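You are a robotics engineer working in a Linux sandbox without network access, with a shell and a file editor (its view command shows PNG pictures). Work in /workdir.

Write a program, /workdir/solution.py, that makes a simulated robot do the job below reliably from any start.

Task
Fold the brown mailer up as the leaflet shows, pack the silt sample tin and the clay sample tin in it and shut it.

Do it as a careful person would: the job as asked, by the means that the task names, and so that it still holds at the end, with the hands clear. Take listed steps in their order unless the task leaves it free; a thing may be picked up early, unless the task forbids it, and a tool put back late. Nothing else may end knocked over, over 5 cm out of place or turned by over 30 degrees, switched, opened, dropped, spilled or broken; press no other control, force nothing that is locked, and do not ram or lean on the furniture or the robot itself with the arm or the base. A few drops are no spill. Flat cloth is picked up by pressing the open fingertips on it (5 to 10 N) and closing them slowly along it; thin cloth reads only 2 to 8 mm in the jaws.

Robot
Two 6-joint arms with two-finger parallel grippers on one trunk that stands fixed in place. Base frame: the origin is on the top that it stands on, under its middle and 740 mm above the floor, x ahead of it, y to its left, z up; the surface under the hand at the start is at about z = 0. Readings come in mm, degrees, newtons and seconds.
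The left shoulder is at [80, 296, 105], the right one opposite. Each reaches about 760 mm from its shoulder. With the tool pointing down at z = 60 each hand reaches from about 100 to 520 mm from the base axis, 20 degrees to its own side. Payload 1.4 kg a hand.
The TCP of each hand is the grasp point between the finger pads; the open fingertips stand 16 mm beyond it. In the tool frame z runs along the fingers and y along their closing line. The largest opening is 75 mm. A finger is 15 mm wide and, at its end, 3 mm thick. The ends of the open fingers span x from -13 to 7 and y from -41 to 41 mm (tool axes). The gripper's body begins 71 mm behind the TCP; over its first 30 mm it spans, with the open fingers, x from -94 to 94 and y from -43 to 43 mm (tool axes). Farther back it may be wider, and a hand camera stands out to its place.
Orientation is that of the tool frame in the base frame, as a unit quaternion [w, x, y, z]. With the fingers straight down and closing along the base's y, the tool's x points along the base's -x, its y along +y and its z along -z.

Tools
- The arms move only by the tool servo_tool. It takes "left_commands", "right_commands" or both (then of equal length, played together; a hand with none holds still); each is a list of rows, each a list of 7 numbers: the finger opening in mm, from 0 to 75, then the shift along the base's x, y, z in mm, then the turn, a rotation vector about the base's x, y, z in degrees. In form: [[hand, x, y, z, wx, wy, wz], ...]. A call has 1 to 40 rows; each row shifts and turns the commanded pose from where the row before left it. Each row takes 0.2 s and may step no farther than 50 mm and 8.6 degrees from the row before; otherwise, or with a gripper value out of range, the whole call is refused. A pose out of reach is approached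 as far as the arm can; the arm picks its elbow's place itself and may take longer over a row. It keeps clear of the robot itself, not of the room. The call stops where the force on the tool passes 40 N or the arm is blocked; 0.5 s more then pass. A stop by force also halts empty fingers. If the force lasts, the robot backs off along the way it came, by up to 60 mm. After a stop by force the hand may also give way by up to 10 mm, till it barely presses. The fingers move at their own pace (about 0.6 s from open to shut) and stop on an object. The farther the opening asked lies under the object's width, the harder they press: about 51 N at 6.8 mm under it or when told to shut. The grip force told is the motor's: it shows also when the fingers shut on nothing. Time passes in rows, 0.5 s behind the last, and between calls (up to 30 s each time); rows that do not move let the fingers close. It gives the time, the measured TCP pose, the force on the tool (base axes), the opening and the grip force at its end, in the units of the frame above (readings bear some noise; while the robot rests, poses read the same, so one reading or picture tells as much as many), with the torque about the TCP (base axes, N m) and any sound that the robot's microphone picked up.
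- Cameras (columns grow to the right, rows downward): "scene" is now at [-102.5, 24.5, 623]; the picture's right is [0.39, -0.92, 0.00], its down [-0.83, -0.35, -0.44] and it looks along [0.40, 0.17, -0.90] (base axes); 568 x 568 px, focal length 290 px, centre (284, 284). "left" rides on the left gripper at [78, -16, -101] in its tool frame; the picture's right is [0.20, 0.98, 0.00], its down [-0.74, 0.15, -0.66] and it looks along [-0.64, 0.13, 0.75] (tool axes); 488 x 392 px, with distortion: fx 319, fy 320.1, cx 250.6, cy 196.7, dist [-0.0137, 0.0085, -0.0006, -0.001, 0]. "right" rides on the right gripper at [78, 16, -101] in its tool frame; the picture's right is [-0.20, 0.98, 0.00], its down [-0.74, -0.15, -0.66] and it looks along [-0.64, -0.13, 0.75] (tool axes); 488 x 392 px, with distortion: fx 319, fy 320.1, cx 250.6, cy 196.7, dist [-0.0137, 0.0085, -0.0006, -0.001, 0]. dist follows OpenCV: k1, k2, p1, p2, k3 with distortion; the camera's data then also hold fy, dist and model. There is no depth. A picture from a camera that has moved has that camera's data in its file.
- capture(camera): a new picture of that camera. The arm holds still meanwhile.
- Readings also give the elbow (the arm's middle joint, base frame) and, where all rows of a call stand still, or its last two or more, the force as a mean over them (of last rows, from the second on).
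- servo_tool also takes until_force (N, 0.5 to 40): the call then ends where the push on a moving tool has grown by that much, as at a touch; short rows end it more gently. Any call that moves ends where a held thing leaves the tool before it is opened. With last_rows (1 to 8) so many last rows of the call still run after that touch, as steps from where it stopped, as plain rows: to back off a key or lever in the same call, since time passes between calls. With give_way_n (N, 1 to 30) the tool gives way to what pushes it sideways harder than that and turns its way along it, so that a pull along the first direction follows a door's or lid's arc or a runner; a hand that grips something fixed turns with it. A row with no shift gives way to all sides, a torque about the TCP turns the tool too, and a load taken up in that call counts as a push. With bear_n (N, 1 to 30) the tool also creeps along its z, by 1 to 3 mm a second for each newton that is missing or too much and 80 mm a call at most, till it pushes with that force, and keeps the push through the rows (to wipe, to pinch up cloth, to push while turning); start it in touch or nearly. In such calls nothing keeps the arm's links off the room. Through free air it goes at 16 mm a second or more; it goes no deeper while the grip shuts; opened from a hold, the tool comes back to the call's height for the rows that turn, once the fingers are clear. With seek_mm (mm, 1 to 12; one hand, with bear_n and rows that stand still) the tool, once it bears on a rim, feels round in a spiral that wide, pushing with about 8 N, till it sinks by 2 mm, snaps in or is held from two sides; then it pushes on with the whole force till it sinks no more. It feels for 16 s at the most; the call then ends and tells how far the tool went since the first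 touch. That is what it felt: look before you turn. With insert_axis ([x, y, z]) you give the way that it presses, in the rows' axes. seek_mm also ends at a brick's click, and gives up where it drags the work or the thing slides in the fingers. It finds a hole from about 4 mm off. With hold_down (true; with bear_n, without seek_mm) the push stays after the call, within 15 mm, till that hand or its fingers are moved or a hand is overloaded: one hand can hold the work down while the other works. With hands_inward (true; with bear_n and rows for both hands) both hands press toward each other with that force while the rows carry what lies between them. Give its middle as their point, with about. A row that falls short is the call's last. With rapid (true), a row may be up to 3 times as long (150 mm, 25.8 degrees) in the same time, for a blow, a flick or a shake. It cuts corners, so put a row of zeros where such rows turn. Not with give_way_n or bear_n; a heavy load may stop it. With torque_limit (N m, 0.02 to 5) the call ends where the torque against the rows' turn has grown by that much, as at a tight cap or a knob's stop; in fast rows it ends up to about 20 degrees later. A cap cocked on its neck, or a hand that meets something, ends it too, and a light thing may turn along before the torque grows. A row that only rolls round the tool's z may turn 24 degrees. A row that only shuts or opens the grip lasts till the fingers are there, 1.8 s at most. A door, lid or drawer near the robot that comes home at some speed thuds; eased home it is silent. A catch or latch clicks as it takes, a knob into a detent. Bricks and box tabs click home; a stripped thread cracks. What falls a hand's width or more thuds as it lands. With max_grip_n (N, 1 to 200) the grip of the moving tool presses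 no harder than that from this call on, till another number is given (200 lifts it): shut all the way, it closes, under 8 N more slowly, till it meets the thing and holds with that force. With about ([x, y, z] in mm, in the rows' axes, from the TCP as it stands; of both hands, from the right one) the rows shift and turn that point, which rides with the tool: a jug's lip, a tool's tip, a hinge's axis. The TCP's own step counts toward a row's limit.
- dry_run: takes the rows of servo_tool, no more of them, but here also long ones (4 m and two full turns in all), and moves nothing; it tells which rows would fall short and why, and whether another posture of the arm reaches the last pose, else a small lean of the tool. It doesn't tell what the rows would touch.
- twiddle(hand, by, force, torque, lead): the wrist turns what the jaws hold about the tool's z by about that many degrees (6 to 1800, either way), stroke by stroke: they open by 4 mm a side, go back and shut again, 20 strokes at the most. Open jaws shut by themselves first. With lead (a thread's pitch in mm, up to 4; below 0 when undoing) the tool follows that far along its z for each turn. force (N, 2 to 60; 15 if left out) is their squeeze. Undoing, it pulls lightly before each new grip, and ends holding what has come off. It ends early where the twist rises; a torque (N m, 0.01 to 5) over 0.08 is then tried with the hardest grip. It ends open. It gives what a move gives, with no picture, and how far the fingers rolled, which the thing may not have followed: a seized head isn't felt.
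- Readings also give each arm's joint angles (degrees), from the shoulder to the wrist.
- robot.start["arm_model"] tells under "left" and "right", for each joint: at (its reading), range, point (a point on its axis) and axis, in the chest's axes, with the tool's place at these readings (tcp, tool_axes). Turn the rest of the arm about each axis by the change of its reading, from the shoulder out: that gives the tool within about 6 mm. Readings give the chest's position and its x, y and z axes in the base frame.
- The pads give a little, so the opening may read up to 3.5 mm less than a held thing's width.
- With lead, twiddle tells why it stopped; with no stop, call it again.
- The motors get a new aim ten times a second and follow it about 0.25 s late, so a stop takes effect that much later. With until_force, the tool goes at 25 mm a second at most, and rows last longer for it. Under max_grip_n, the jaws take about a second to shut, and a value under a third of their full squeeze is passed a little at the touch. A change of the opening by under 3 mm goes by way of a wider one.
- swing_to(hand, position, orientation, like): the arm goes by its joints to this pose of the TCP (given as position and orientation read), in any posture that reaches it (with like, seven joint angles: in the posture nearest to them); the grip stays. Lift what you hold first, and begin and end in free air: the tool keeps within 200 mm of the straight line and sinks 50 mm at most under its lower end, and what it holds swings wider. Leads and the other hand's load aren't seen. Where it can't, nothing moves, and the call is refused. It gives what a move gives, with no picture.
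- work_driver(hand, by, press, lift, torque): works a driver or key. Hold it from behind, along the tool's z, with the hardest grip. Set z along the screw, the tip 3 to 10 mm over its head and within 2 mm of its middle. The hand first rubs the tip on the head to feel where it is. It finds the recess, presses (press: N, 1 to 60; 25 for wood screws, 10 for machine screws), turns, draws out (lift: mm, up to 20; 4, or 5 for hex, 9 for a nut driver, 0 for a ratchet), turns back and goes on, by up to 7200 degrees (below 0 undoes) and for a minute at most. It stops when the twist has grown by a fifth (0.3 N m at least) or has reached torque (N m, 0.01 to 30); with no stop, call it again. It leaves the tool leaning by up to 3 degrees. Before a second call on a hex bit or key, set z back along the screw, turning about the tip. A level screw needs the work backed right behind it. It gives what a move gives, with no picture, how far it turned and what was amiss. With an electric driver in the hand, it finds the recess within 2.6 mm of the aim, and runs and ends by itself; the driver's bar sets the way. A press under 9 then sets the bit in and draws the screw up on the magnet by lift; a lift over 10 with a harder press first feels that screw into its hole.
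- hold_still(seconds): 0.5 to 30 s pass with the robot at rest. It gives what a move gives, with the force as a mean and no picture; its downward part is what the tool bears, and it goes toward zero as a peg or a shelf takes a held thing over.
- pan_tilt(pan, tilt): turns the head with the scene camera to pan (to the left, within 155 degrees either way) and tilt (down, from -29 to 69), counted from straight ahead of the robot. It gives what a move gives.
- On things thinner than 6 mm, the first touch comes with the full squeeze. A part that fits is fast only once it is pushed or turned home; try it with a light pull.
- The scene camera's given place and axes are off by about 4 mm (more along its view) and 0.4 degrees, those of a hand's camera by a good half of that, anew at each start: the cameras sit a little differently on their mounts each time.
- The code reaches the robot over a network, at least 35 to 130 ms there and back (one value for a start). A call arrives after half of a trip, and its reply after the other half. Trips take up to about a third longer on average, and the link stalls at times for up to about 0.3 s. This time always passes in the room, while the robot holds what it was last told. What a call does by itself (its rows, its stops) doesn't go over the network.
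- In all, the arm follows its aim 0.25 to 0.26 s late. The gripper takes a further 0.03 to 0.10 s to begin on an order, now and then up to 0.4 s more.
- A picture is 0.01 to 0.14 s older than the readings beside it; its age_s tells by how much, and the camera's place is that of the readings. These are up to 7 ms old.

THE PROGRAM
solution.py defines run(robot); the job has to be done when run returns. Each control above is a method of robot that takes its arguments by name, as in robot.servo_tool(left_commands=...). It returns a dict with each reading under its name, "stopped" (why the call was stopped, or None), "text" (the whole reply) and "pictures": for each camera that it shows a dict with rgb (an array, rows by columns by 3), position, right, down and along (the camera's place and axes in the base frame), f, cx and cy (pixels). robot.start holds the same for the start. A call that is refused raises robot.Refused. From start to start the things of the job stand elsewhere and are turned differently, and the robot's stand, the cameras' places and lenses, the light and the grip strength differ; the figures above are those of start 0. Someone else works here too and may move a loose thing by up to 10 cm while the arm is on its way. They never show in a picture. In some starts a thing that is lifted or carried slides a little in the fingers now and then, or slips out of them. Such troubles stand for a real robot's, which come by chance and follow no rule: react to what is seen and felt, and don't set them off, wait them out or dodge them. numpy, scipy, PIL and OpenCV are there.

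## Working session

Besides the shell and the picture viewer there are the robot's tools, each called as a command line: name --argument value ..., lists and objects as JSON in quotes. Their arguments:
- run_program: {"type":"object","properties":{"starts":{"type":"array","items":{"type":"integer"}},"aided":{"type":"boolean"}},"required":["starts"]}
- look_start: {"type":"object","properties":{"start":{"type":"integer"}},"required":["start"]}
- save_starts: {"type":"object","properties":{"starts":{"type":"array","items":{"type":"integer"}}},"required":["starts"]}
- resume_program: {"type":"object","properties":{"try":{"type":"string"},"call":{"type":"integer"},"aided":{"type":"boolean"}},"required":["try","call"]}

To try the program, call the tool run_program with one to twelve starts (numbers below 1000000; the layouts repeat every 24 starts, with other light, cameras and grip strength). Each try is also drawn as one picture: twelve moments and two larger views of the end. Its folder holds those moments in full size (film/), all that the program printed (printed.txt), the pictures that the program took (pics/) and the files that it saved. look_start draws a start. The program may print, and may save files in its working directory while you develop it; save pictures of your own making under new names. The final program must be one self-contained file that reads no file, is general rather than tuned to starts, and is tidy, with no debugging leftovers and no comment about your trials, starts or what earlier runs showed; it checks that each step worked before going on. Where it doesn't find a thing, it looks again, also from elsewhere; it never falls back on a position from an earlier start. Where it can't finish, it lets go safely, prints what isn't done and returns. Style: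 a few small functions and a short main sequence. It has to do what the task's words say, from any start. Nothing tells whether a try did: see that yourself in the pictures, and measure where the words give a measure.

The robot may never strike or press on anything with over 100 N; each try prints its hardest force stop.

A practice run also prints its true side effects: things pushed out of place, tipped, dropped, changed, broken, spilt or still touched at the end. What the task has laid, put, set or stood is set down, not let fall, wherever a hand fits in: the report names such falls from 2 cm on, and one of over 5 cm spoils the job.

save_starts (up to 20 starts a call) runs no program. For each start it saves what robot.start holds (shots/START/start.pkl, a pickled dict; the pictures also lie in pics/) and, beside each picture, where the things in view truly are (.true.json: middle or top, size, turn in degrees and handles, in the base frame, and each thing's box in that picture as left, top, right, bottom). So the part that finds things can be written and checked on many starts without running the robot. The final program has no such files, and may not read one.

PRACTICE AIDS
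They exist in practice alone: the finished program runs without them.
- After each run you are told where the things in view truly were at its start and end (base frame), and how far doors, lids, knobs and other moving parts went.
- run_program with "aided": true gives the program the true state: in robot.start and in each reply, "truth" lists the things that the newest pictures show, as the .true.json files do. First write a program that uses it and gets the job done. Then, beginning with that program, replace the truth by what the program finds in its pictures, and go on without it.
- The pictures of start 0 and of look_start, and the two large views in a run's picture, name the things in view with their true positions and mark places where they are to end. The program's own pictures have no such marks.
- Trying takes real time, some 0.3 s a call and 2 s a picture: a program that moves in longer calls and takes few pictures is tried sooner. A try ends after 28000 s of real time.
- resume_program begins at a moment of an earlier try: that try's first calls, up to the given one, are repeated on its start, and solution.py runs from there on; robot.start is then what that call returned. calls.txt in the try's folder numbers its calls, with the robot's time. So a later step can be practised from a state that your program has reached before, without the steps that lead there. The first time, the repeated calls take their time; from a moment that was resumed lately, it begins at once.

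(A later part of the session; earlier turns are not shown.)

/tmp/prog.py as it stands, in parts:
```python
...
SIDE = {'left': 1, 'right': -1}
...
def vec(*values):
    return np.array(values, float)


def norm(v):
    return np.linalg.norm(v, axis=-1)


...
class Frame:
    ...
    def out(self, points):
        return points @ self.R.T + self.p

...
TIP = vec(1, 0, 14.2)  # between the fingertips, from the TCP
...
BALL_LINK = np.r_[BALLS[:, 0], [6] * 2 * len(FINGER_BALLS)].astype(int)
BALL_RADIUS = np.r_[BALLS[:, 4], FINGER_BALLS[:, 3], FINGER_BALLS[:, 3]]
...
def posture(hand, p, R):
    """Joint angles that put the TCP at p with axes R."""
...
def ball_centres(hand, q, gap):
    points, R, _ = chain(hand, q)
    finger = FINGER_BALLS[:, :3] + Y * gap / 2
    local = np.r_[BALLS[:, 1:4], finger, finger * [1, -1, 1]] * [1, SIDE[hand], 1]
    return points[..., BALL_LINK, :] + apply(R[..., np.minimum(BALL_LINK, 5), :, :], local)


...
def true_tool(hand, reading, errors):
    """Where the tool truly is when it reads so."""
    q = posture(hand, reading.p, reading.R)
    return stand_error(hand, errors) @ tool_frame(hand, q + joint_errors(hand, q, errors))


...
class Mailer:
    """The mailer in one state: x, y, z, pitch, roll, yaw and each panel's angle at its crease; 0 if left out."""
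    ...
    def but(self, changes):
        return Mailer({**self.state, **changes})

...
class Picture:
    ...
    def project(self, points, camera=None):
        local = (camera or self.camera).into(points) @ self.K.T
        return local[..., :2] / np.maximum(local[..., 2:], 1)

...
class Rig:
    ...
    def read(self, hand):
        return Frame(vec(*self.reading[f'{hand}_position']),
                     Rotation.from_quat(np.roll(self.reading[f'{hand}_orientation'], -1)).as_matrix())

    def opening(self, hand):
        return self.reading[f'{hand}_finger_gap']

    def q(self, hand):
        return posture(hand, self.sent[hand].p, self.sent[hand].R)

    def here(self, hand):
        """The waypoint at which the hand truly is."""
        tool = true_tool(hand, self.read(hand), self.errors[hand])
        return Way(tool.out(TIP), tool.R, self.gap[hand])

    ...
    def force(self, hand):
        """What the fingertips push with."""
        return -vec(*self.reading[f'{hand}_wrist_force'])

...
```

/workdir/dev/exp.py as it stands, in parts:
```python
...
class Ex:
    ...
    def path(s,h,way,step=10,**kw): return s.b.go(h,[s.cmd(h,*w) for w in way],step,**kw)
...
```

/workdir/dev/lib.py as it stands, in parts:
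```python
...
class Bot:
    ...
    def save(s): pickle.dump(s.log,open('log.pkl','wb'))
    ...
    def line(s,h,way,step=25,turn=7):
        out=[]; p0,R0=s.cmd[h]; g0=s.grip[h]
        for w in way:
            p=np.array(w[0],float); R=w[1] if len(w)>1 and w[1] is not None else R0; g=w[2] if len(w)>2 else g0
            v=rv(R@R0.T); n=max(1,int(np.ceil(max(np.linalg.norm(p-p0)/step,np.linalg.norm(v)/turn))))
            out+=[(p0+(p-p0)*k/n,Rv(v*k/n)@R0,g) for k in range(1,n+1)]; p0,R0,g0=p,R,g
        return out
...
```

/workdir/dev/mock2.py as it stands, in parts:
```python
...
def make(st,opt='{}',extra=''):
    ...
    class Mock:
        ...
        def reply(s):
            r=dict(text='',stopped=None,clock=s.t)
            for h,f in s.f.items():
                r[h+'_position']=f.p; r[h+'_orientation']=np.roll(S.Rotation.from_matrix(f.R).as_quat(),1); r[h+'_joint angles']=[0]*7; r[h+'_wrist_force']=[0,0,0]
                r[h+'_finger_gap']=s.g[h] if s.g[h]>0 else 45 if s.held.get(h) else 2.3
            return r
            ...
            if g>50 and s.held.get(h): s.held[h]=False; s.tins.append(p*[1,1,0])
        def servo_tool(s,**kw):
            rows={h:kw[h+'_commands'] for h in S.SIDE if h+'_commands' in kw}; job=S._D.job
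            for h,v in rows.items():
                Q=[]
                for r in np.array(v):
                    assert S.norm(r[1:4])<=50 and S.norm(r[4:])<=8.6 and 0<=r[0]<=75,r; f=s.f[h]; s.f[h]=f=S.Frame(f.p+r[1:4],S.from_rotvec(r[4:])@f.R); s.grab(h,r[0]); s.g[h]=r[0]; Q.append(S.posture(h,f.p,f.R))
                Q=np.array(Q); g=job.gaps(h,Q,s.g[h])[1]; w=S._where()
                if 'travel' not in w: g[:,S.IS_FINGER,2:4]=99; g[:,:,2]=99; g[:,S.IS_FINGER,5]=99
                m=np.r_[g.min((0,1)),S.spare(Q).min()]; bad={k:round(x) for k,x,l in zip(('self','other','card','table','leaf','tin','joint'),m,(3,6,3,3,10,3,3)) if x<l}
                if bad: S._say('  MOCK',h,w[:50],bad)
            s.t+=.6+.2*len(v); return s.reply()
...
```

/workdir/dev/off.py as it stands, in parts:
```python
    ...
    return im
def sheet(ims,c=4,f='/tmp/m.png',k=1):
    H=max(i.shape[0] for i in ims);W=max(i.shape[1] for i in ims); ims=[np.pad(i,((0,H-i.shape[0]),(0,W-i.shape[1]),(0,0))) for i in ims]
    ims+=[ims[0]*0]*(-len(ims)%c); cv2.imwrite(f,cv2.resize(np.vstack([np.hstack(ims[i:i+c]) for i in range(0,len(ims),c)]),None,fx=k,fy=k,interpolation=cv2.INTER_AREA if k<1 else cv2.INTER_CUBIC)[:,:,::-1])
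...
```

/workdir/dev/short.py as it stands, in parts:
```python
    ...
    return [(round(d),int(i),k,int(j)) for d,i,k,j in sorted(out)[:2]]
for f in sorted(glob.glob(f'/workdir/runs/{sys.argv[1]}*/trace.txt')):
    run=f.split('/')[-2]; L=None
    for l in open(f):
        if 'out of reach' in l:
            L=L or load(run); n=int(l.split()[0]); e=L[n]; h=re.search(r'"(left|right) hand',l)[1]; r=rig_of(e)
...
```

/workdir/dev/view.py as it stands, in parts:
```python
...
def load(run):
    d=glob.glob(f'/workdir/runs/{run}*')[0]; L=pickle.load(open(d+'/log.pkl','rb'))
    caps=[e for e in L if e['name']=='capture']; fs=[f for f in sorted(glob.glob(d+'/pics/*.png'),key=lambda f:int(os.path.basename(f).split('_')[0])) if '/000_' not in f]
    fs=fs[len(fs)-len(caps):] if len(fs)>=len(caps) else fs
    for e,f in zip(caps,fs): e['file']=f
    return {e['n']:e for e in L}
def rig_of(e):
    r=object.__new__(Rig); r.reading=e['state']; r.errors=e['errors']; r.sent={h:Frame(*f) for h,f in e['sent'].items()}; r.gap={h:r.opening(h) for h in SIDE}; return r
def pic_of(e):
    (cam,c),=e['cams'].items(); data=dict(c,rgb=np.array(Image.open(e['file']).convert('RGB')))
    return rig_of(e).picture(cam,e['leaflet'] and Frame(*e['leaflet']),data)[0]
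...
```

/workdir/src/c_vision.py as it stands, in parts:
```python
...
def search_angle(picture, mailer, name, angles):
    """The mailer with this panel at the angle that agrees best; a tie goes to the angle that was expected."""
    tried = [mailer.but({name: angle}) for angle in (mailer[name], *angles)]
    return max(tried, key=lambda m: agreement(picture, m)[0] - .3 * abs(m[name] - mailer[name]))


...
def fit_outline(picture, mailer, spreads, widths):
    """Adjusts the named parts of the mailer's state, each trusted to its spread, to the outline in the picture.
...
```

View /workdir/runs/080_start24/film.png

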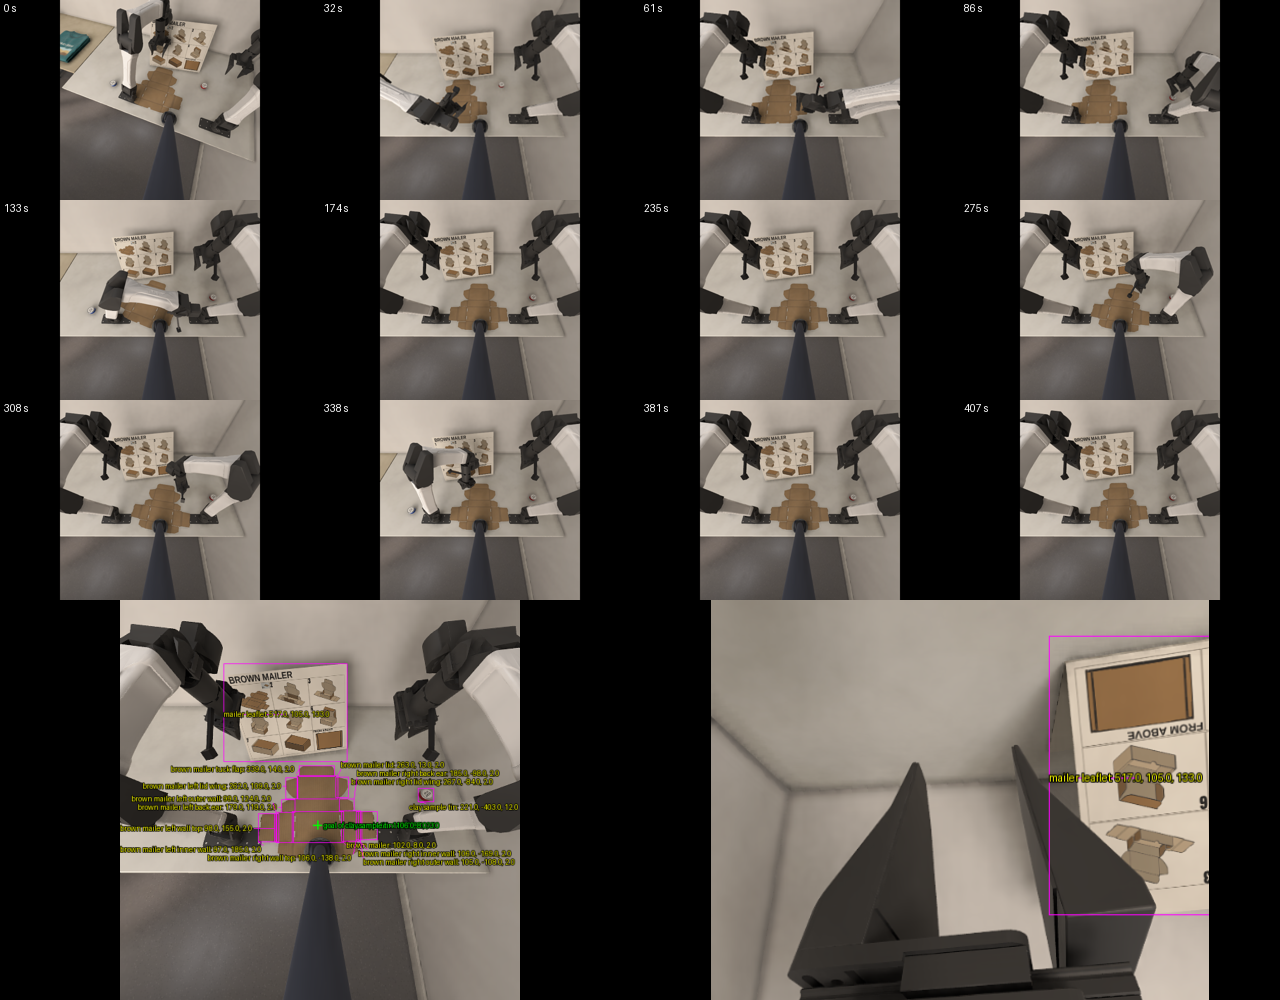

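```bash
cd /workdir/dev; cat > t2.py <<'E'
from view import *
L=load('080_start24'); e=[e for e in L.values() if 'file' in e and 'scene' in e['cams']][-1]; pic=pic_of(e); im=np.array(Image.open(e['file']).convert('RGB'))
xs=np.arange(200,-100,-.5); ys=np.arange(450,-450,-.75); G=np.stack(np.meshgrid(xs,ys,[10.],indexing='ij'),-1)[:,:,0]; px=pic.project(G).astype(np.float32)
o=cv2.remap(im,px[...,0],px[...,1],cv2.INTER_CUBIC); o=np.clip((o/255.)**.6*255,0,255).astype(np.uint8)
for x in range(-50,200,50): cv2.line(o,(0,int((200-x)*2)),(1200,int((200-x)*2)),(255,0,0),1); cv2.putText(o,str(x),(590,int((200-x)*2)),0,.4,(255,255,0))
for y in range(-400,401,50): c=int((450-y)/.75); cv2.line(o,(c,0),(c,600),(255,0,0),1); cv2.putText(o,str(y),(c,12),0,.4,(255,255,0))
Image.fromarray(o).save('/tmp/m.png')
print([ (k,v['centre'],v.get('size'),v.get('yaw')) for k,v in e['known'].items() if 'leaf' in k])
E
python3 t2.py
```

```text
[('mailer leaflet', [517.0, 105.0, 133.0], [420.0, 193.0, 265.0], -80.0)]
```

View /tmp/m.png

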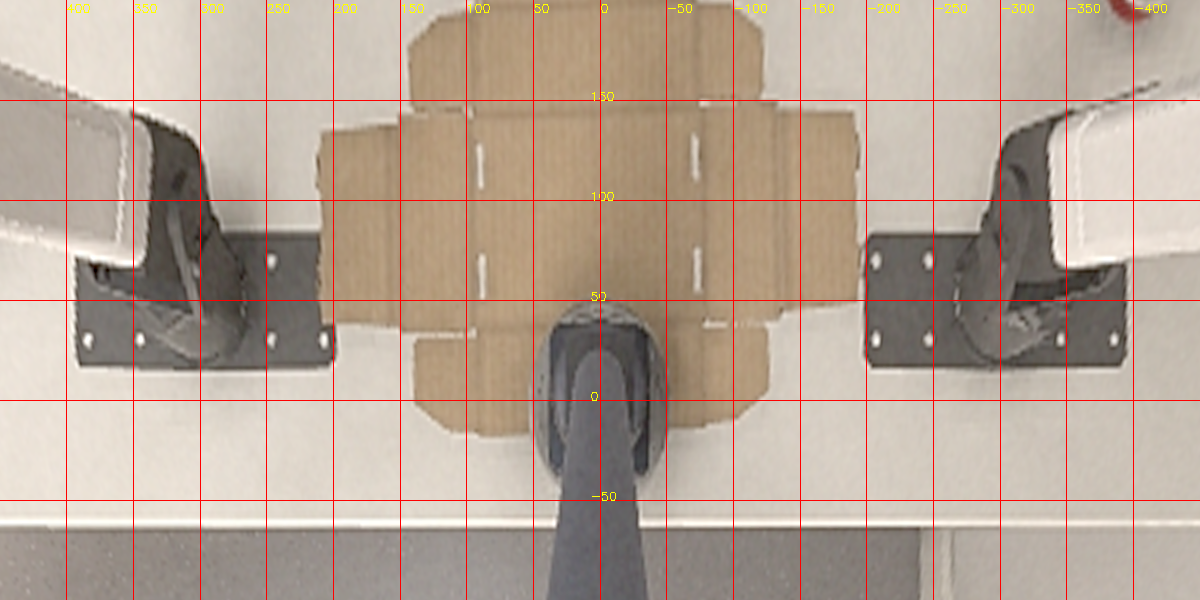

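```bash
cd /workdir/dev; cat > t3.py <<'E'
from view import *
import pickle
rows=[]
for f in sorted(glob.glob('/workdir/runs/0[78]*/log.pkl')):
    try: L=pickle.load(open(f,'rb'))
    except Exception: continue
    bad={int(l.split()[0]) for l in open(f.replace('log.pkl','trace.txt')) if 'out of reach' in l} if os.path.exists(f.replace('log.pkl','trace.txt')) else set()
    for e in L:
        if e.get('name')!='servo_tool' or e['n'] in bad or e['n']-1 in bad or e.get('stopped') or 'sent' not in e: continue
        for h,(p,R) in e['sent'].items():
            if p[2]<90 and norm(p[:2]-vec(58,230*SIDE[h]))<170:
                c=ball_centres(h,posture(h,p,R),e['state'][h+'_finger_gap']); g=norm(c-vec(58,230*SIDE[h],12))-BALL_RADIUS; g[BALL_LINK<3]=999; i=g.argmin()
                rows.append((round(g[i]),f.split('/')[-2],e['n'],h,int(i),c[i].round()))
for r in sorted(rows,key=lambda r:r[0])[:14]: print(r)
E
python3 t3.py
```

```text
(59, '075_start1', 144, 'left', 31, array([ 54., 166.,   5.]))
(60, '074_start0', 11, 'left', 18, array([ 59., 203.,  84.]))
(60, '075_start1', 143, 'left', 31, array([ 55., 164.,  17.]))
(61, '076_start1', 78, 'left', 41, array([120., 197.,  23.]))
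(61, '080_start24', 230, 'right', 35, array([  35., -171.,   48.]))
(61, '080_start28', 202, 'right', 26, array([  55., -192.,   81.]))
(61, '080_start35', 205, 'left', 27, array([ 81., 207.,  85.]))
(61, '080_start35', 206, 'left', 27, array([ 81., 207.,  85.]))
(62, '080_start24', 219, 'right', 35, array([  34., -170.,   49.]))
(63, '076_start1', 155, 'left', 46, array([ 94., 179.,  57.]))
(63, '080_start31', 200, 'left', 27, array([ 77., 204.,  88.]))
(63, '080_start31', 201, 'left', 27, array([ 77., 204.,  88.]))
(64, '080_start24', 241, 'right', 35, array([  34., -167.,   48.]))
(64, '080_start38', 181, 'right', 20, array([  77., -192.,   80.]))
```

```bash
cd /workdir; for s in 34 38 40 27 39; do echo "-- $s"; sed -n '/== 5/,$p' runs/080_start$s/trace.txt | grep -v "look\| land\| ! " | cut -c1-150 | sed 's/prise_wing<lift_lid<persist//; s/<lift_lid<pers[a-z]*//'| head -16; done
```

```text
-- 34
183 == 5 lifting the lid
189   pin l [-49.4 148.    1.5] F[  4.9   0.6 -20.3] g0.0
196  stroke prise<prise_wing r [107.  167.5  31.4] F[-8.3  0.2 -4.3] g0.0 rwi=43 @93,14,-88
197  stroke  r [129.1 167.1  53.9] F[ 1.3 -2.1 -0.5] g0.0 rwi=17 @93,14,-88
204 TROUBLE Trouble('an arm fell short') ['lift_lid:1598', 'pin_down:1567', '_g:1903', 'pin:760', 'follow:721', 'play:706'] rwi=17 @93,14,-88
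221  push True 356 [-133.  169.] len 64 turn -13 rwi=17 @99,-25,-96
229  push True 330 [-178.   -62.3] len 30 turn -6 rwi=17 @113,-22,-98
239  push True 125 [133. 169.] len 89 turn 18 rwi=13 @112,5,-79
247  push True 82 [178.   62.3] len 30 turn -6 rwi=14 @100,10,-85
256   pin l [-48.9 145.7  -1.2] F[  4.6   0.2 -22.9] g0.0
263  stroke prise<prise_wing r [100.1 168.7  30.3] F[-7.   1.9 -4.7] g0.0 rwi=62 @100,10,-85
264  stroke  r [131.5 168.8  54. ] F[ 0.9 -2.7  0.5] g0.0 rwi=29 @100,10,-85
271   pin l [-27.4  -1.8   0.9] F[ -0.4   4.2 -22.7] g0.0
279  stroke lift_lid<persist r [146.6 111.7 113.6] F[ 1.5 -1.3 -0.5] g0.0 back=9 lid=-2 rwi=29 @100,10,-85
283 TROUBLE Trouble('the back panel does not stay folded') ['lift_lid:1605', 'check:1555'] back=9 lid=-2 rwi=29 @100,10,-85
294   pin l [-27.1  -1.2   1.3] F[  0.2   2.4 -22.7] g0.0
-- 38
145 == 5 lifting the lid
152   pin l [-47.  147.5   1.5] F[  4.5  -0.8 -19.1] g0.0
159  stroke prise<prise_wing r [ 80.3 176.9  26.2] F[-2.4  0.7  1. ] g0.0 rwi=16 @91,23,-94
160  stroke  r [130.9 169.   54. ] F[ 2.1 -1.7 -0.7] g0.0 rwi=16 @91,23,-94
167 TROUBLE Trouble('an arm fell short') ['lift_lid:1598', 'pin_down:1567', '_g:1903', 'pin:760', 'follow:721', 'play:706'] rwi=16 @91,23,-94
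184  push True 109 [178.  -62.3] len 89 turn 18 rwi=16 @145,10,-85
192  push True 443 [ -0. 275.] len 45 turn -0 rwi=16 @102,6,-84
200   pin l [-48.  148.3   1. ] F[  3.7   1.3 -19.3] g0.0
207  stroke prise<prise_wing r [ 97.8 167.6  30.8] F[-6.8  2.4 -6.7] g0.0 rwi=68 @102,6,-84
208  stroke  r [130.4 169.2  53.7] F[ 1.4 -1.9 -0.6] g0.0 rwi=33 @102,6,-84
215   pin l [-26.3  -1.2   1.8] F[ -1.5   2.9 -19.6] g0.0
223  stroke lift_lid<persist r [143.8 111.8 111.4] F[-0.3  1.2  1.5] g0.0 rwi=32 @102,6,-84
227 TROUBLE Trouble('the back panel does not stay folded') ['lift_lid:1605', 'check:1555'] rwi=32 @102,6,-84
238   pin l [-47.9 148.9   0.7] F[  3.3   0.3 -19.4] g0.0
245  stroke prise<prise_wing r [ 80.  171.6  25.8] F[-4.1  3.4  0.5] g0.0 rwi=97 @102,6,-84
246  stroke  r [127.2 167.4  54.4] F[ 1.3 -2.2  0.2] g0.0 rwi=50 @102,6,-84
-- 40
159 == 5 lifting the lid
167  push True 126 [133. 169.] len 113 turn 23  @80,56,-71
175  push True 358 [-133.  169.] len 113 turn -23  @83,19,-95
183  push True 358 [-133.  169.] len 113 turn -23  @82,-38,-113
191  push True 329 [-178.   -62.3] len 18 turn -4  @87,-41,-116
198  push False 140 [133. 169.] len 65 turn 12  @87,-41,-116
204  push False 123 [133. 169.] len 45 turn 9  @87,-41,-116
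209  push False 135 [133. 169.] len 143 turn 28  @87,-41,-116
215  push False 126 [133. 169.] len 113 turn 23  @87,-41,-116
221  push False 142 [133. 169.] len 114 turn 21  @87,-41,-116
226  push False 134 [133. 169.] len 113 turn 23  @87,-41,-116
232  push False 143 [133. 169.] len 143 turn 27  @87,-41,-116
238  push False 133 [133. 169.] len 89 turn 18  @87,-41,-116
244  push False 141 [133. 169.] len 89 turn 17  @87,-41,-116
250  push False 130 [133. 169.] len 30 turn 6  @87,-41,-116
256  push False 122 [133. 169.] len 30 turn 6  @87,-41,-116
-- 27
290 == 5 lifting the lid
296   pin l [-48.1 148.4   0.7] F[  5.3   0.1 -19.6] g0.0
303  stroke prise<prise_wing r [ 76.3 178.7  26.4] F[-2.1  1.   0. ] g0.0 rwi=17 @87,15,-91
304  stroke  r [128.4 168.2  55.9] F[ 2.2 -1.7 -0.8] g0.0 rwi=17 @87,14,-91
311 TROUBLE Trouble('an arm fell short') ['lift_lid:1598', 'pin_down:1567', '_g:1903', 'pin:760', 'follow:721', 'play:706'] rwi=17 @87,14,-91
326   pin l [-48.6 148.5  -0.2] F[  4.4  -0.9 -20.5] g0.0
333  stroke prise<prise_wing r [ 91.3 166.8  33. ] F[-4.5  2.3 -7.4] g0.0 rwi=79 @85,14,-90
334  stroke  r [127.5 168.9  55.7] F[-0.6  0.1 -0.3] g0.0 rwi=38 @85,14,-90
341 TROUBLE Trouble('an arm fell short') ['lift_lid:1598', 'pin_down:1567', '_g:1903', 'pin:760', 'follow:721', 'play:706'] rwi=38 @85,14,-90
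358  push True 408 [ -68.  -121.5] len 10 turn -1 rwi=38 @95,13,-92
368   pin l [-47.4 148.6   0.4] F[  5.3   0.5 -20.7] g0.0
375  stroke prise<prise_wing r [ 77.  174.8  25.3] F[-3.6  2.9  1.8] g0.0 rwi=102 @95,13,-92
376  stroke  r [129.2 167.8  55.1] F[ 0.6 -1.5 -0.5] g0.0 rwi=53 @95,13,-92
383   pin l [-26.6  -2.4   2.4] F[ -1.8   3.6 -19. ] g0.0
390  stroke lift_lid<persist r [142.6 111.9 113.7] F[ 0.9 -1.  -1.4] g0.0 rwi=53 @95,13,-92
394 TROUBLE Trouble('the back panel does not stay folded') ['lift_lid:1605', 'check:1555'] rwi=53 @95,13,-92
-- 39
145 == 5 lifting the lid
151   pin l [-48.  147.4   1.8] F[  2.    1.6 -19.3] g0.0
158  stroke prise<prise_wing r [109.1 168.   32.6] F[-9.4  0.4 -4.1] g0.0 rwi=44 @93,13,-91
159  stroke  r [129.5 168.2  55.3] F[ 1.2 -1.2 -0.2] g0.0 rwi=18 @93,13,-91
165 TROUBLE Trouble('an arm fell short') ['lift_lid:1598', 'pin_down:1567', '_g:1903', 'pin:758', '_g:1903', 'land:747', 'follow:721', 'play:706'] rwi
181   pin l [-48.2 146.5   0.4] F[  3.9  -0.8 -20.7] g0.0
188  stroke prise<prise_wing r [ 98.  168.6  31. ] F[-6.6 -0.  -8.7] g0.0 rwi=72 @93,13,-91
189  stroke  r [129.4 169.4  53.7] F[ 1.4 -1.8  0. ] g0.0 rwi=35 @93,13,-91
195 TROUBLE Trouble('an arm fell short') ['lift_lid:1598', 'pin_down:1567', '_g:1903', 'pin:758', '_g:1903', 'land:747', 'follow:721', 'play:706'] rwi
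211   pin l [-45.9 146.6   0.7] F[  3.4  -1.6 -19.8] g0.0
218  stroke prise<prise_wing r [ 78.4 175.   23.8] F[-3.6  2.3  1.5] g0.0 rwi=103 @93,13,-91
219  stroke  r [127.9 171.6  53.4] F[ 1.4 -2.3 -0.8] g0.0 rwi=54 @93,13,-91
230 TROUBLE Trouble('no surface is felt under the fingertips') ['lift_lid:1598', 'pin_down:1567', '_g:1903', 'pin:758', '_g:1903', 'land:754'] rwi=54 
237 FAILED Trouble(Trouble('no surface is felt under the fingertips')) ['persist:1834']
```

```bash
cd /workdir/dev; sed -n '/^def fit_outline/,/^def search_pose/p;/^def search_angle/,/^def /p;/^def agreement/,/^def /p;/^def match_edges/,/^def /p' ../src/c_vision.py; cat > t4.py <<'E'
from view import *
for s in (34,38,27,39,35,28,36,25):
    L=load(f'080_start{s}'); out=[]; last=None
    for n,e in L.items():
        if 'file' in e and 'scene' in e['cams'] and 'lift_lid' in e['where']+'' or ('file' in e and 'scene' in e['cams'] and 'withdraw' in e['where']):
            k=e['known']; t=round(k['right lid wing']['now']); b=k['back wall']['now']
            if b>3 or (t,e['where'][:22])==last: continue
            last=(t,e['where'][:22]); pic=pic_of(e); m=Mailer(L[n+1]['mailer']) if n+1 in L else Mailer(e['mailer'])
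            a=search_angle(pic,m,'right wing',range(0,61,6))['right wing']; f=fit_outline(pic,m.but({'right wing':a}),{'x':10,'y':10,'yaw':5,'right wing':15},(4,3,2))[0]['right wing']
            out.append(f"{t}:{a}/{f:.0f}")
    print(s,*out)
E
python3 t4.py
```

```text
def agreement(picture, mailer):
    """How many more pixels within the mailer's silhouette are brown than not, and how many are seen."""
    seen = silhouette(picture.clear.shape, [picture.project(s) for s in mailer.solids()]) * picture.clear
    return (seen * picture.brown).sum(), seen.sum()


def search_pose(picture, mailer, reach, turns, cell=3):
def search_angle(picture, mailer, name, angles):
    """The mailer with this panel at the angle that agrees best; a tie goes to the angle that was expected."""
    tried = [mailer.but({name: angle}) for angle in (mailer[name], *angles)]
    return max(tried, key=lambda m: agreement(picture, m)[0] - .3 * abs(m[name] - mailer[name]))


@dataclass
class Edges:
    """Points of the blank's outline, and the places and directions in which a picture shows them."""
    points: np.ndarray
    panels: np.ndarray
    pixels: np.ndarray
    normals: np.ndarray
    expected: int

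    def misses(self, picture, mailer, camera=None):
        return ((picture.project(mailer.place(self.points, self.panels), camera) - self.pixels) * self.normals).sum(1)


def outline_samples(picture, mailer):
def match_edges(picture, mailer, width):
    """Looks across the silhouette's outline, by width pixels each way, for the step from brown to not brown."""
    panels, points, pixels, normals = outline_samples(picture, mailer)
    steps = np.arange(-width - 1, width + 1.1, .5)
    across = pixels[:, None] + normals[:, None] * steps[:, None]
    in_view = picture.sample(picture.clear, across).min(1) > .5
    warmth = picture.sample(picture.warmth, across)
    drop = warmth[:, :-4] - warmth[:, 4:]
    row, k = np.arange(len(drop)), drop[:, 1:-1].argmax(1) + 1
    before, peak, after = drop[row, k - 1], drop[row, k], drop[row, k + 1]
    offset = steps[k + 2] + .5 * np.clip(.5 * (before - after) / np.minimum(before - 2 * peak + after, -1e-6), -1, 1)
    pixels = pixels + normals * offset[:, None]
    beyond = 2 + CARD * picture.K[0, 0] / norm(mailer.frame.p - picture.camera.p)
    found = in_view & (peak > .03) & (picture.sample(picture.brown, pixels + normals * beyond) < 0)
    found &= picture.sample(picture.brown, pixels - normals * 2.5) > 0
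    return Edges(points[found], panels[found], pixels[found], normals[found], in_view.sum())


def fit_outline(picture, mailer, spreads, widths):
def fit_outline(picture, mailer, spreads, widths):
    """Adjusts the named parts of the mailer's state, each trusted to its spread, to the outline in the picture.

    Gives the mailer, its edges and the share of the outline in view that was found where it should be."""
    def varied(x):
        return mailer.but({name: mailer[name] + spread * k for (name, spread), k in zip(spreads.items(), x)})

    def costs(x):
        misses = edges.misses(picture, varied(x)) / scale
        tamed = 2 * np.sqrt(1 + misses ** 2) - 2 if width > 4 else np.log1p(misses ** 2)
        return np.r_[scale * np.sign(misses) * np.sqrt(tamed), x]
    x = np.zeros(len(spreads))
    for width in widths:
        edges, scale = match_edges(picture, varied(x), width), max(.6, width / 6)
        x = least_squares(costs, x, max_nfev=12).x
    fitted = varied(x)
    return fitted, edges, (np.abs(edges.misses(picture, fitted)) < 1.5).sum() / max(edges.expected, 30)


def find_leaflet(picture):
    """The leaflet's frame, from its three by three drawings with white between them; None if it is not seen."""
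    def spots(columns, rows):
        return SHEET.out(np.array([(a, b, 0.) for a in columns for b in rows]))
    drawn, blank = spots((-150, -110, -20, 20, 110, 150), (58, 138, 218)), spots((-66, 66), (58, 138, 218))
    blank = np.r_[blank, spots((-130, 0, 130), (8, 270)), spots((-165, -35, 95), (168,)), spots((-200, 200), (58, 138))]
    points, weights = np.r_[drawn, blank], np.r_[[1] * len(drawn), [-1] * len(blank)]
    ink = np.clip(picture.warmth / (picture.rgb.sum(2) + .15) / .04 - 1, -1, 1)
    evidence = cv2.GaussianBlur(ink * picture.clear, (0, 0), 1.5)

    def best(middle, shifts, turns):
        feet = middle + np.array([(a, b, 0) for a in shifts for b in shifts])
        found = []
        for turn in turns:
            R = rot(Z, turn)
            scores = picture.sample(evidence, picture.project(feet[:, None] + points @ R.T)) @ weights
            scores[(feet - picture.camera.p) @ R[:, 1] < 0] = 0
            found.append((scores.max(), turn, feet[scores.argmax()]))
        return max(found, key=lambda f: f[0])
    _, turn, foot = best(vec(100, 0, 0), np.arange(-540, 541, 15), range(0, 360, 6))
    score, turn, foot = best(foot, np.arange(-18, 19, 3), turn + np.arange(-6, 7))
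    return Frame(foot, rot(Z, turn)) if score > 15 else None


def find_tins(picture):
    """The feet of the tins in view. From above, a tin is a pale disc with dark lettering that stands out from its shade."""
    light = np.log(picture.rgb.min(2).clip(0) + .1)
    tops = np.dstack([*np.mgrid[-300:700:3, -750:750:3], np.full((334, 500), TIN_HEIGHT)])
    pixels, radius = picture.project(tops), np.hypot(*np.mgrid[-30:31:3, -30:31:3])
    text, label, rim, shade = (np.float32(ring / ring.sum()) for ring in (
        radius < 11, np.abs(radius - 16) < 3, np.abs(radius - 22) < 2, np.abs(radius - 26) < 3))
    likeness = np.pad(np.max([cv2.matchTemplate(picture.sample(light, pixels), template, cv2.TM_CCOEFF_NORMED)
                              for template in (label - shade, 2 * label - text - rim)], 0), 10)
    peaks = (likeness == cv2.dilate(likeness, np.ones((13, 13)))) & (likeness > .2)
    peaks &= cv2.blur(picture.sample(picture.clear, pixels), (11, 11)) > .7
    peaks &= picture.camera.p[2] - TIN_HEIGHT > .45 * norm(tops - picture.camera.p)
    shifts = np.array([(a, b, 0) for a in range(-6, 7) for b in range(-6, 7)])
    spokes = heading(np.arange(0, 360, 15))[:, None] * np.arange(27)[:, None]
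    found = []
    for top in tops[peaks][np.argsort(-likeness[peaks])[:30]]:
        polar = picture.sample(light, picture.project(top + shifts[:, None, None] + spokes))
        roundness = np.tanh((polar[..., 16:24] - polar[..., 19:27]) / .1).mean(1).max(1)
        best = roundness.argmax()
        if roundness[best] > .6 and polar[best, :, 14:20].max(1).mean() - polar[best, :, :11].mean() > .05:
            found.append((roundness[best], (top + shifts[best]) * [1., 1, 0]))
    return [foot for _, foot in sorted(found, key=lambda f: -f[0])]


# ---------------------------------------------------------------- calibration

@dataclass
class Sighting:
    """The flat blank's edges in one picture, with the camera's and tool's frames as they were read."""
    camera: str
    picture: Picture
    camera_read: Frame
    tool_read: Frame
    edges: Edges
    lie: int


def true_camera(camera, camera_read, tool_read, errors):
    if camera not in SIDE:
        return camera_read @ nudged(errors[camera])
    mount = tool_read.inverse() @ camera_read
    return true_tool(camera, tool_read, errors[camera]) @ mount @ nudged(errors[camera][15:])


def blank_edges(picture, mailer):
    """The flat blank's edges in a picture whose camera may be some centimetres and degrees off; None if unsure."""
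    mailer = search_pose(picture, mailer, 48, range(-8, 9, 2))
    free = {'x': 30, 'y': 30, 'z': 20, 'pitch': 6, 'roll': 6, 'yaw': 6}
    fitted, edges, share = fit_outline(picture, mailer, free, (18, 12, 8, 5, 3, 3))
    good = np.abs(edges.misses(picture, fitted)) < 1.5
    if share > .6 and good.sum() > 40:
        return Edges(edges.points[good], edges.panels[good], edges.pixels[good], edges.normals[good], edges.expected)


def calibrate(sightings, lies):
    """The errors of both arms and of the head's camera that explain the sightings of the blank as it lay."""
    def unpack(x):
        errors = {hand: ARM_ERROR_MEAN + ARM_ERROR_SPREAD * part for hand, part in zip(SIDE, x[:42].reshape(2, -1))}
        errors['scene'] = HEAD_ERROR_SPREAD * x[42:48]
        return errors, [lie.but({k: lie[k] + 10 * d for k, d in zip(('x', 'y', 'yaw'), part)})
                        for lie, part in zip(lies, x[48:].reshape(-1, 3))]

    def view_misses(x):
        errors, blanks = unpack(x)
        return [s.edges.misses(s.picture, blanks[s.lie], true_camera(s.camera, s.camera_read, s.tool_read, errors))
                / np.sqrt(len(s.edges.pixels)) for s in sightings]
    x = np.zeros(48 + 3 * len(lies))
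    while True:
        x = least_squares(lambda x: np.concatenate([x / 2.5, *view_misses(x)]), x, ftol=1e-3).x
        rms = [norm(misses) for misses in view_misses(x)]
        if max(rms) < 3:
            return unpack(x)
        del sightings[int(np.argmax(rms))]


34 0:0.0/7 17:20/30 17:20/16 17:20/17 17:20/16 13:20/14 14:18/25 14:24/17 29:30/31
38 0:0.0/6 16:20/22 16:24/16 16:24/17 16:20/27 16:20/20 33:36/33 32:36/33 32:36/32 32:36/33 32:36/33 50:48/48 50:48/49 50:48/50
27 0:0.0/5 17:20/21 17:20/16 17:20/16 17:24/18 38:42/41 38:42/39 38:42/39 38:36/39 38:42/40 53:60/64 53:60/55 53:60/55
39 0:0.0/6 18:20/27 18:20/22 18:20/22 18:20/21 35:42/42 35:36/37 35:36/37 35:36/36 54:54/56 54:54/55
35 0:0.0/6 21:20/25
28 0:6/-4 0:0.0/7 21:24/27
36 0:0.0/8 20:24/25
25 0:6/7 16:24/23
```

```bash
cd /workdir; for s in 31 36; do echo "-- $s"; sed -n '/== 6/,$p' runs/080_start$s/trace.txt | grep -v " land" | cut -c1-190 | sed 's/<raise_front<pers[a-z]*//; s/<raise_fr[a-z]*//'| awk '!/stroke slide_forward.* l \[/' | head -40; done
```

```text
-- 31
193 == 6 raising the front wall
196   look 0.99 err [-1.3  5.2  0.1] back 46  approach<slide_forward
199   look 1.00 err [-1.4  5.4  0.1] back 46  approach<slide_forward
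201  stroke slide_forward r [74.5 23.6  6.6] F[-1.1  3.4 -3.9] g56.0 back=45 rwi=26 @101,7,-84
204  stroke slide_forward r [73.9 12.1 45.6] F[-0.4 -0.1  1.2] g56.2 back=42 rbea=-2 rwi=26 @233,1,-90
207   look 0.98 err [-1.8  6.3  0.3] back 43  slide_forward
210   look 0.97 err [-1.8  6.2  0.3] back 43  approach<slide_forward
213   look 0.97 err [-1.9  6.4  0.3] back 43  approach<slide_forward
215  stroke slide_forward r [74.4 25.8  7.8] F[-0.3  1.7  0.5] g56.2 back=42 rwi=26 @235,2,-90
218  stroke slide_forward r [73.8 12.4 46.5] F[-0.2 -0.7  1.1] g56.2 back=42 rwi=26 @237,0,-89
221   look 0.97 err [-2.1  5.9 -0.2] back 43  slide_forward
224   look 0.97 err [-2.1  6.  -0.1] back 43  approach<slide_forward
227   look 0.97 err [-2.2  6.  -0.2] back 43  approach<slide_forward
229  stroke slide_forward r [74.6 25.   6.8] F[-1.3  1.7 -0.5] g56.2 back=42 rwi=26 @239,0,-89
232  stroke slide_forward r [73.7 12.2 46. ] F[-0.8 -0.4  0.5] g56.2 back=42 rwi=26 @239,-1,-89
235   look 0.98 err [-1.7  5.8 -0.5] back 43  slide_forward
235 TROUBLE Trouble('the blank does not slide forward') ['raise_front:1632', 'slide_forward:1628'] back=42 rwi=26 @239,-1,-89
239   look 0.97 err [-1.7  5.8 -0.4] back 43  withdraw<persist
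242   look 0.97 err [-1.7  5.6 -0.4] back 43  approach<slide_forward
245   look 0.97 err [-1.7  5.8 -0.4] back 43  approach<slide_forward
247  stroke slide_forward r [75.9 25.6  7. ] F[-1.5  1.9 -0.5] g56.2 back=42 rwi=26 @242,-1,-90
250  stroke slide_forward r [74.1 12.8 45.8] F[-0.9 -1.9  1.4] g56.2 back=42 rwi=26 @243,-2,-90
253   look 0.97 err [-2.4  6.2 -0.1] back 43  slide_forward
256   look 0.98 err [-2.3  6.3 -0. ] back 43  approach<slide_forward
259   look 0.97 err [-2.3  6.4 -0.1] back 43  approach<slide_forward
261  stroke slide_forward r [74.5 26.9  7.9] F[-0.8  2.1  0.9] g56.2 back=42 rwi=26 @246,-2,-90
264  stroke slide_forward r [73.4 13.2 46.7] F[-0.7 -0.8  0.8] g56.2 back=42 rwi=26 @246,-2,-90
267   look 0.97 err [-2.   5.5  0.1] back 43  slide_forward
270   look 0.97 err [-2.   5.5  0.1] back 43  approach<slide_forward
273   look 0.97 err [-2.   5.6  0.1] back 43  approach<slide_forward
275  stroke slide_forward r [75.1 27.6  8.3] F[-1.   1.8  0.1] g56.2 back=42 rwi=26 @250,-3,-90
278  stroke slide_forward r [73.3 14.1 46.6] F[ 0.1 -0.5  1.2] g56.2 back=42 rwi=26 @250,-3,-90
281   look 0.97 err [-2.6  6.3 -0.1] back 43  slide_forward
281 TROUBLE Trouble('the blank does not slide forward') ['raise_front:1632', 'slide_forward:1628'] back=42 rwi=26 @250,-3,-90
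285   look 0.98 err [-2.7  6.5 -0. ] back 43  withdraw<persist
288   look 0.97 err [-2.7  6.4 -0.1] back 43  approach<slide_forward
291   look 0.98 err [-2.7  6.5 -0.1] back 43  approach<slide_forward
293  stroke slide_forward r [75.2 26.5  6.7] F[-2.1  1.9 -0.3] g56.2 back=42 rwi=26 @252,-3,-90
296  stroke slide_forward r [72.8 13.5 48.1] F[-1.8  1.2 -0.1] g56.2 back=42 rwi=26 @250,-7,-89
299   look 0.97 err [-1.9  6.4 -0.4] back 43  slide_forward
-- 36
248 == 6 raising the front wall
251   look 0.99 err [-3.9  0.7  0.2] back 44  approach<slide_forward
254   look 0.99 err [-3.9  1.5  0.3] back 44  approach<slide_forward
256  stroke slide_forward r [77.1 26.3 10.4] F[-1.3  1.5 -0.7] g56.2 back=44 rwi=27 @102,18,-93
259  stroke slide_forward r [77.  11.4 49.1] F[-0.3 -0.3  1.4] g56.2 back=42 rwi=27 @238,-21,-91
262   look 0.97 err [-3.5  2.   0. ] back 43  slide_forward
265   look 0.96 err [-3.6  2.4  0.1] back 43  approach<pin_down
268   pin l [-43.8  24.5   0. ] F[ -1.1  -5.3 -21.5] g0.0
271   look 0.92 err [-3.2  1.2 -0. ] back 43  approach<prise
276  stroke prise r [-32.1 -57.6  35.4] F[-0.2  0.1  0.1] g0.0 front=9 back=42 rwi=27 @241,-21,-89
277  stroke raise_front<persist r [ -22.5 -124.2   29.2] F[ 0.8 -1.9 -0.4] g0.0 front=9 back=42 rwi=27 @241,-21,-89
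278   look 0.90 err [-4.1  0.8  0.1] back 43  raise_front<persist
280    ! stroke ['stopped in row 4 (left hand): the force on the tool passed its limit at 40 N (the readings are from after the stop); the commanded pose is now the measu
280 TROUBLE Trouble('stopped in row 4 (left hand): the force on the tool passed its limit at 40 N (the readings are from after the stop); the commanded pose is now the measured one') ['raise
289   look 0.77 err [-2.4  2.3  0.3] back 43  withdraw<persist
292   look 0.79 err [ 1.5  2.5 -1.1] back 43  approach<slide_forward
295   look 0.64 err [3.5 2.4 0.2] back 43  approach<slide_forward
297  stroke slide_forward r [75.9 26.4  6.7] F[-1.2  1.7  0.2] g56.2 front=18 back=41 rwi=27 @264,-20,-87
300  stroke slide_forward r [74.6 11.8 46. ] F[ 0.3 -1.3  1.7] g56.2 front=18 back=41 rwi=27 @262,-21,-87
303   look 0.80 err [ 1.9  2.1 -1.8] back 43  slide_forward
306   look 0.75 err [ 1.9  2.4 -1.7] back 43  approach<slide_forward
309   look 0.79 err [2.3 2.4 1.2] back 43  approach<slide_forward
311  stroke slide_forward r [75.8 26.3  7. ] F[-0.6  2.4 -1.3] g56.2 front=18 back=41 rwi=27 @272,-22,-85
314  stroke slide_forward r [74.8 12.5 46.1] F[-1.5 -0.9  1.3] g56.2 front=18 back=41 rwi=27 @270,-23,-86
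317   look 0.82 err [ 2.3  2.9 -1.3] back 43  slide_forward
320   look 0.86 err [ 0.9  2.6 -0.8] back 43  approach<slide_forward
323   look 0.76 err [2.3 3.  1.7] back 43  approach<slide_forward
325  stroke slide_forward r [75.8 26.3  7.1] F[-0.5  3.  -0.9] g56.2 front=18 back=41 rwi=27 @280,-23,-84
328  stroke slide_forward r [74.9 11.2 47.3] F[-0.1  0.1  0.6] g56.2 front=18 back=41 rwi=27 @275,-24,-86
331   look 0.84 err [ 3.1  2.5 -2.1] back 43  slide_forward
331 TROUBLE Trouble('the blank does not slide forward') ['raise_front:1632', 'slide_forward:1628'] front=18 back=41 rwi=27 @275,-24,-86
335   look 0.75 err [-2.3  2.4 -0.3] back 43  withdraw<persist
338   look 0.85 err [ 1.   2.4 -1.4] back 43  approach<slide_forward
341   look 0.74 err [2.4 2.8 1.1] back 43  approach<slide_forward
343  stroke slide_forward r [76.4 26.1  6.6] F[-0.6  3.   0.7] g56.2 front=18 back=41 rwi=27 @285,-24,-85
346  stroke slide_forward r [74.8 11.7 46.4] F[-0.8  0.2  1.4] g56.2 front=18 back=41 rwi=27 @276,-25,-88
349   look 0.84 err [ 2.2  2.5 -1.4] back 43  slide_forward
352   look 0.87 err [ 0.9  2.3 -0.9] back 43  approach<slide_forward
355   look 0.74 err [1.9 2.6 1.6] back 43  approach<slide_forward
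357  stroke slide_forward r [75.6 25.5  6.6] F[-0.   2.6  0.1] g56.2 front=18 back=41 rwi=27 @286,-25,-86
```

```bash
cd /workdir; grep " ! \|TROUBLE\|push \|pick_up \|done" runs/080_start40/trace.txt | cut -c1-230 | sed 's/<lay_blank[a-z_<]*//' | awk '!/push False/' | head -32
```

```text
8 == done 0 clock 8 cpu 2  @120,101,-95
61 == done 1 clock 68 cpu 14  @120,101,-95
68  pick_up right [  53. -171.    6.] True 45.4
71    ! move_aside<clear_table<persist ['stopped in row 6 (right hand): the force on the tool passed its limit at 40 N (the readings are from after the stop); the commanded pose is now the measured one']
71 TROUBLE Trouble('stopped in row 6 (right hand): the force on the tool passed its limit at 40 N (the readings are from after the stop); the commanded pose is now the measured one') ['clear_table:1198', 'move_aside:1185', 'follow
78 == done 2 clock 96 cpu 1  @120,101,-95
86  push True 356 [-133.  169.] len 64 turn -13  @111,77,-108
94  push True 285 [-215.   24.] len 90 turn -2  @95,-13,-106
104  push True 133 [133. 169.] len 89 turn 18  @93,22,-90
106 == done 3 clock 158 cpu 16  @93,22,-90
159 == done 4 clock 218 cpu 22  @93,22,-90
167  push True 126 [133. 169.] len 113 turn 23  @80,56,-71
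175  push True 358 [-133.  169.] len 113 turn -23  @83,19,-95
183  push True 358 [-133.  169.] len 113 turn -23  @82,-38,-113
191  push True 329 [-178.   -62.3] len 18 turn -4  @87,-41,-116
198    ! land<push_blank ['stopped in row 4 (right hand): the force on the tool passed its limit at 42 N (the readings are from after the stop); the commanded pose is now the measured one']
204    ! land<push_blank ['stopped in row 4 (right hand): the force on the tool passed its limit at 48 N (the readings are from after the stop); the commanded pose is now the measured one']
209    ! land<push_blank ['stopped in row 3 (right hand): the force on the tool passed its limit at 40 N (the readings are from after the stop); the commanded pose is now the measured one']
215    ! land<push_blank ['stopped in row 4 (right hand): the force on the tool passed its limit at 40 N (the readings are from after the stop); the commanded pose is now the measured one']
221    ! land<push_blank ['stopped in row 4 (right hand): the force on the tool passed its limit at 46 N (the readings are from after the stop); the commanded pose is now the measured one']
226    ! land<push_blank ['stopped in row 3 (right hand): the force on the tool passed its limit at 40 N (the readings are from after the stop); the commanded pose is now the measured one']
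232    ! land<push_blank ['stopped in row 4 (right hand): the force on the tool passed its limit at 47 N (the readings are from after the stop); the commanded pose is now the measured one']
238    ! land<push_blank ['stopped in row 4 (right hand): the force on the tool passed its limit at 45 N (the readings are from after the stop); the commanded pose is now the measured one']
244    ! land<push_blank ['stopped in row 4 (right hand): the force on the tool passed its limit at 51 N (the readings are from after the stop); the commanded pose is now the measured one']
250    ! land<push_blank ['stopped in row 4 (right hand): the force on the tool passed its limit at 50 N (the readings are from after the stop); the commanded pose is now the measured one']
256    ! land<push_blank ['stopped in row 4 (right hand): the force on the tool passed its limit at 56 N (the readings are from after the stop); the commanded pose is now the measured one']
262    ! land<push_blank ['stopped in row 4 (right hand): the force on the tool passed its limit at 48 N (the readings are from after the stop); the commanded pose is now the measured one']
268    ! land<push_blank ['stopped in row 4 (right hand): the force on the tool passed its limit at 47 N (the readings are from after the stop); the commanded pose is now the measured one']
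279  push True 330 [-178.   -62.3] len 30 turn -6  @99,-43,-121
290  push True 434 [ -0. 275.] len 30 turn 3  @83,-33,-120
300  push True 288 [-178.    62.3] len 10 turn 2  @79,-33,-118
310  push True 127 [133. 169.] len 142 turn 29  @96,13,-92
```

```bash
cd /workdir/dev; cat > t5.py <<'E'
from view import *
L=load('080_start40')
for n in (66,67,68,70,71,72,73,166,196,197,198,199,203,204):
    e=L[n]; r=rig_of(e); h='right'; q=posture(h,r.read(h).p,r.read(h).R); s=true_tool(h,r.sent[h],r.errors[h])
    print(n,e['name'][:5],e['where'][:20],'tip',r.here(h).tip,'sent',s.out(TIP),'z',s.R[:,2].round(1),'F',r.force(h),'q',q.round(),'g',r.opening(h))
print(L[159]['errors']['right'],L[62]['errors']['right'],L[198]['errors']['right'][12])
print([(k,v['centre']) for k,v in L[200]['known'].items() if 'tin' in k], L[200]['tins'])
E
python3 t5.py; python3 view.py 080_start40 -p 197
```

```text
66 servo pick_up<move_aside<c tip [  53.7 -169.2   41.1] sent [  52. -168.   41.] z [ 0. -0. -1.] F [ 0.7  0.7 -0.2] q [ 92. -21. 137.  58.  88.  24.] g 75.0
67 servo pick_up<move_aside<c tip [  52.9 -169.     6.4] sent [  52. -168.    6.] z [ 0. -0. -1.] F [-1.1  0.7 -5.5] q [ 92. -18. 144.  49.  88.  24.] g 75.0
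68 servo pick_up<move_aside<c tip [  52.4 -166.    25. ] sent [  52. -168.   31.] z [ 0. -0. -1.] F [ 0.8  2.6 18.3] q [ 92. -20. 140.  54.  88.  24.] g 45.4
70 servo travel<reach<move_as tip [ 215.  -402.1   32.9] sent [ 215. -400.   31.] z [-0.  0. -1.] F [ 0.1 -0.1  0.2] q [-22. -20. 140.  56.  89. -90.] g 45.3
71 servo move_aside<clear_tab tip [ 207.4 -398.8   11.7] sent [ 215. -400.   71.] z [-0.  0. -1.] F [ 2.2 -1.9 -9.3] q [-21. -18. 144.  52.  90. -89.] g 56.3
72 servo let_go<withdraw<pers tip [ 212.1 -398.4   80.6] sent [ 208.1 -398.7   81.7] z [-0. -0. -1.] F [ 0.1 -0.4  1.5] q [-21. -22. 130.  69.  90. -88.] g 75.0
73 swing realign<park<withdra tip [ 212.3 -398.5   80.5] sent [ 208.1 -398.7   81.7] z [-0. -0. -1.] F [0.1 0.5 2.2] q [-21. -22. 130.  69.  90. -88.] g 75.0
166 servo lift<push_blank<lay_ tip [ 304.4 -254.5  213.4] sent [ 304.2 -252.1  212.7] z [ 0.4  0.1 -0.9] F [-0.6 -1.  -0. ] q [ 12. -15.  95.  72.  90.  -1.] g 0.0
196 captu picture<picture<look tip [ 171.2 -236.9   45.2] sent [ 173.5 -235.4   45. ] z [-0.  -0.4 -0.9] F [-0.  -0.1 -0.5] q [ 37. -15. 134.  73. 107.  93.] g 0.0
197 servo land<push_blank<lay_ tip [ 171.9 -236.6    9.3] sent [ 173.5 -235.4    7. ] z [-0.  -0.4 -0.9] F [ -1.6  -3.1 -13.6] q [ 38. -11. 141.  63. 107.  94.] g 0.0
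198 servo land<push_blank<lay_ tip [ 168.1 -239.7    9.8] sent [ 174.6 -235.9   -2.7] z [-0.  -0.4 -0.9] F [ -1.8  -1.3 -15.1] q [ 38. -11. 141.  64. 107.  93.] g 0.0
199 swing realign<park<push_bl tip [ 168.1 -239.6    9.7] sent [ 168.1 -239.7    9.8] z [-0.  -0.4 -0.9] F [ -2.1  -1.6 -14.8] q [ 38. -11. 141.  64. 107.  93.] g 0.0
203 servo land<push_blank<lay_ tip [ 173.9 -235.     8.3] sent [ 173.5 -235.2    7. ] z [-0.1 -0.4 -0.9] F [ -3.4  -1.5 -20.9] q [ 33. -10. 140.  62. 105.  90.] g 0.0
204 servo land<push_blank<lay_ tip [ 174.3 -235.3    9.2] sent [ 172.9 -236.5   -2.8] z [-0.1 -0.4 -0.9] F [ -2.1  -2.2 -19.9] q [ 33. -11. 140.  62. 105.  89.] g 0.0
[-0.4 -0.6  0.3  4.4  0.5 -6.1  0.1  0.2  0.5  0.9 13.7  4.   2.8 -0.7 -1.1 -0.1  2.2 -1.8  0.4  0.  -0. ] [-0.3 -0.4  1.3  3.8  0.5 -5.6  0.   0.   0.4  0.5 15.3  2.4  5.1 -0.8 -1.1 -0.4  0.2 -0.6  0.1  0.1  0.1] 2.8488181789810585
[('silt sample tin', [156.0, 460.0, 12.0]), ('clay sample tin', [218.0, -398.0, 12.0])] [array([ 208., -395.,    0.]), array([158., 460.,   0.])]Traceback (most recent call last):
  File "/workdir/dev/view.py", line 22, in <module>
    e=L[n]; pic=pic_of(e); m=Mailer((L.get(n+1) or e)['mailer'])
                ~~~~~~^^^
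  File "/workdir/dev/view.py", line 13, in pic_of
    (cam,c),=e['cams'].items(); data=dict(c,rgb=np.array(Image.open(e['file']).convert('RGB')))
    ^^^^^^^^
ValueError: not enough values to unpack (expected 1, got 0)
```

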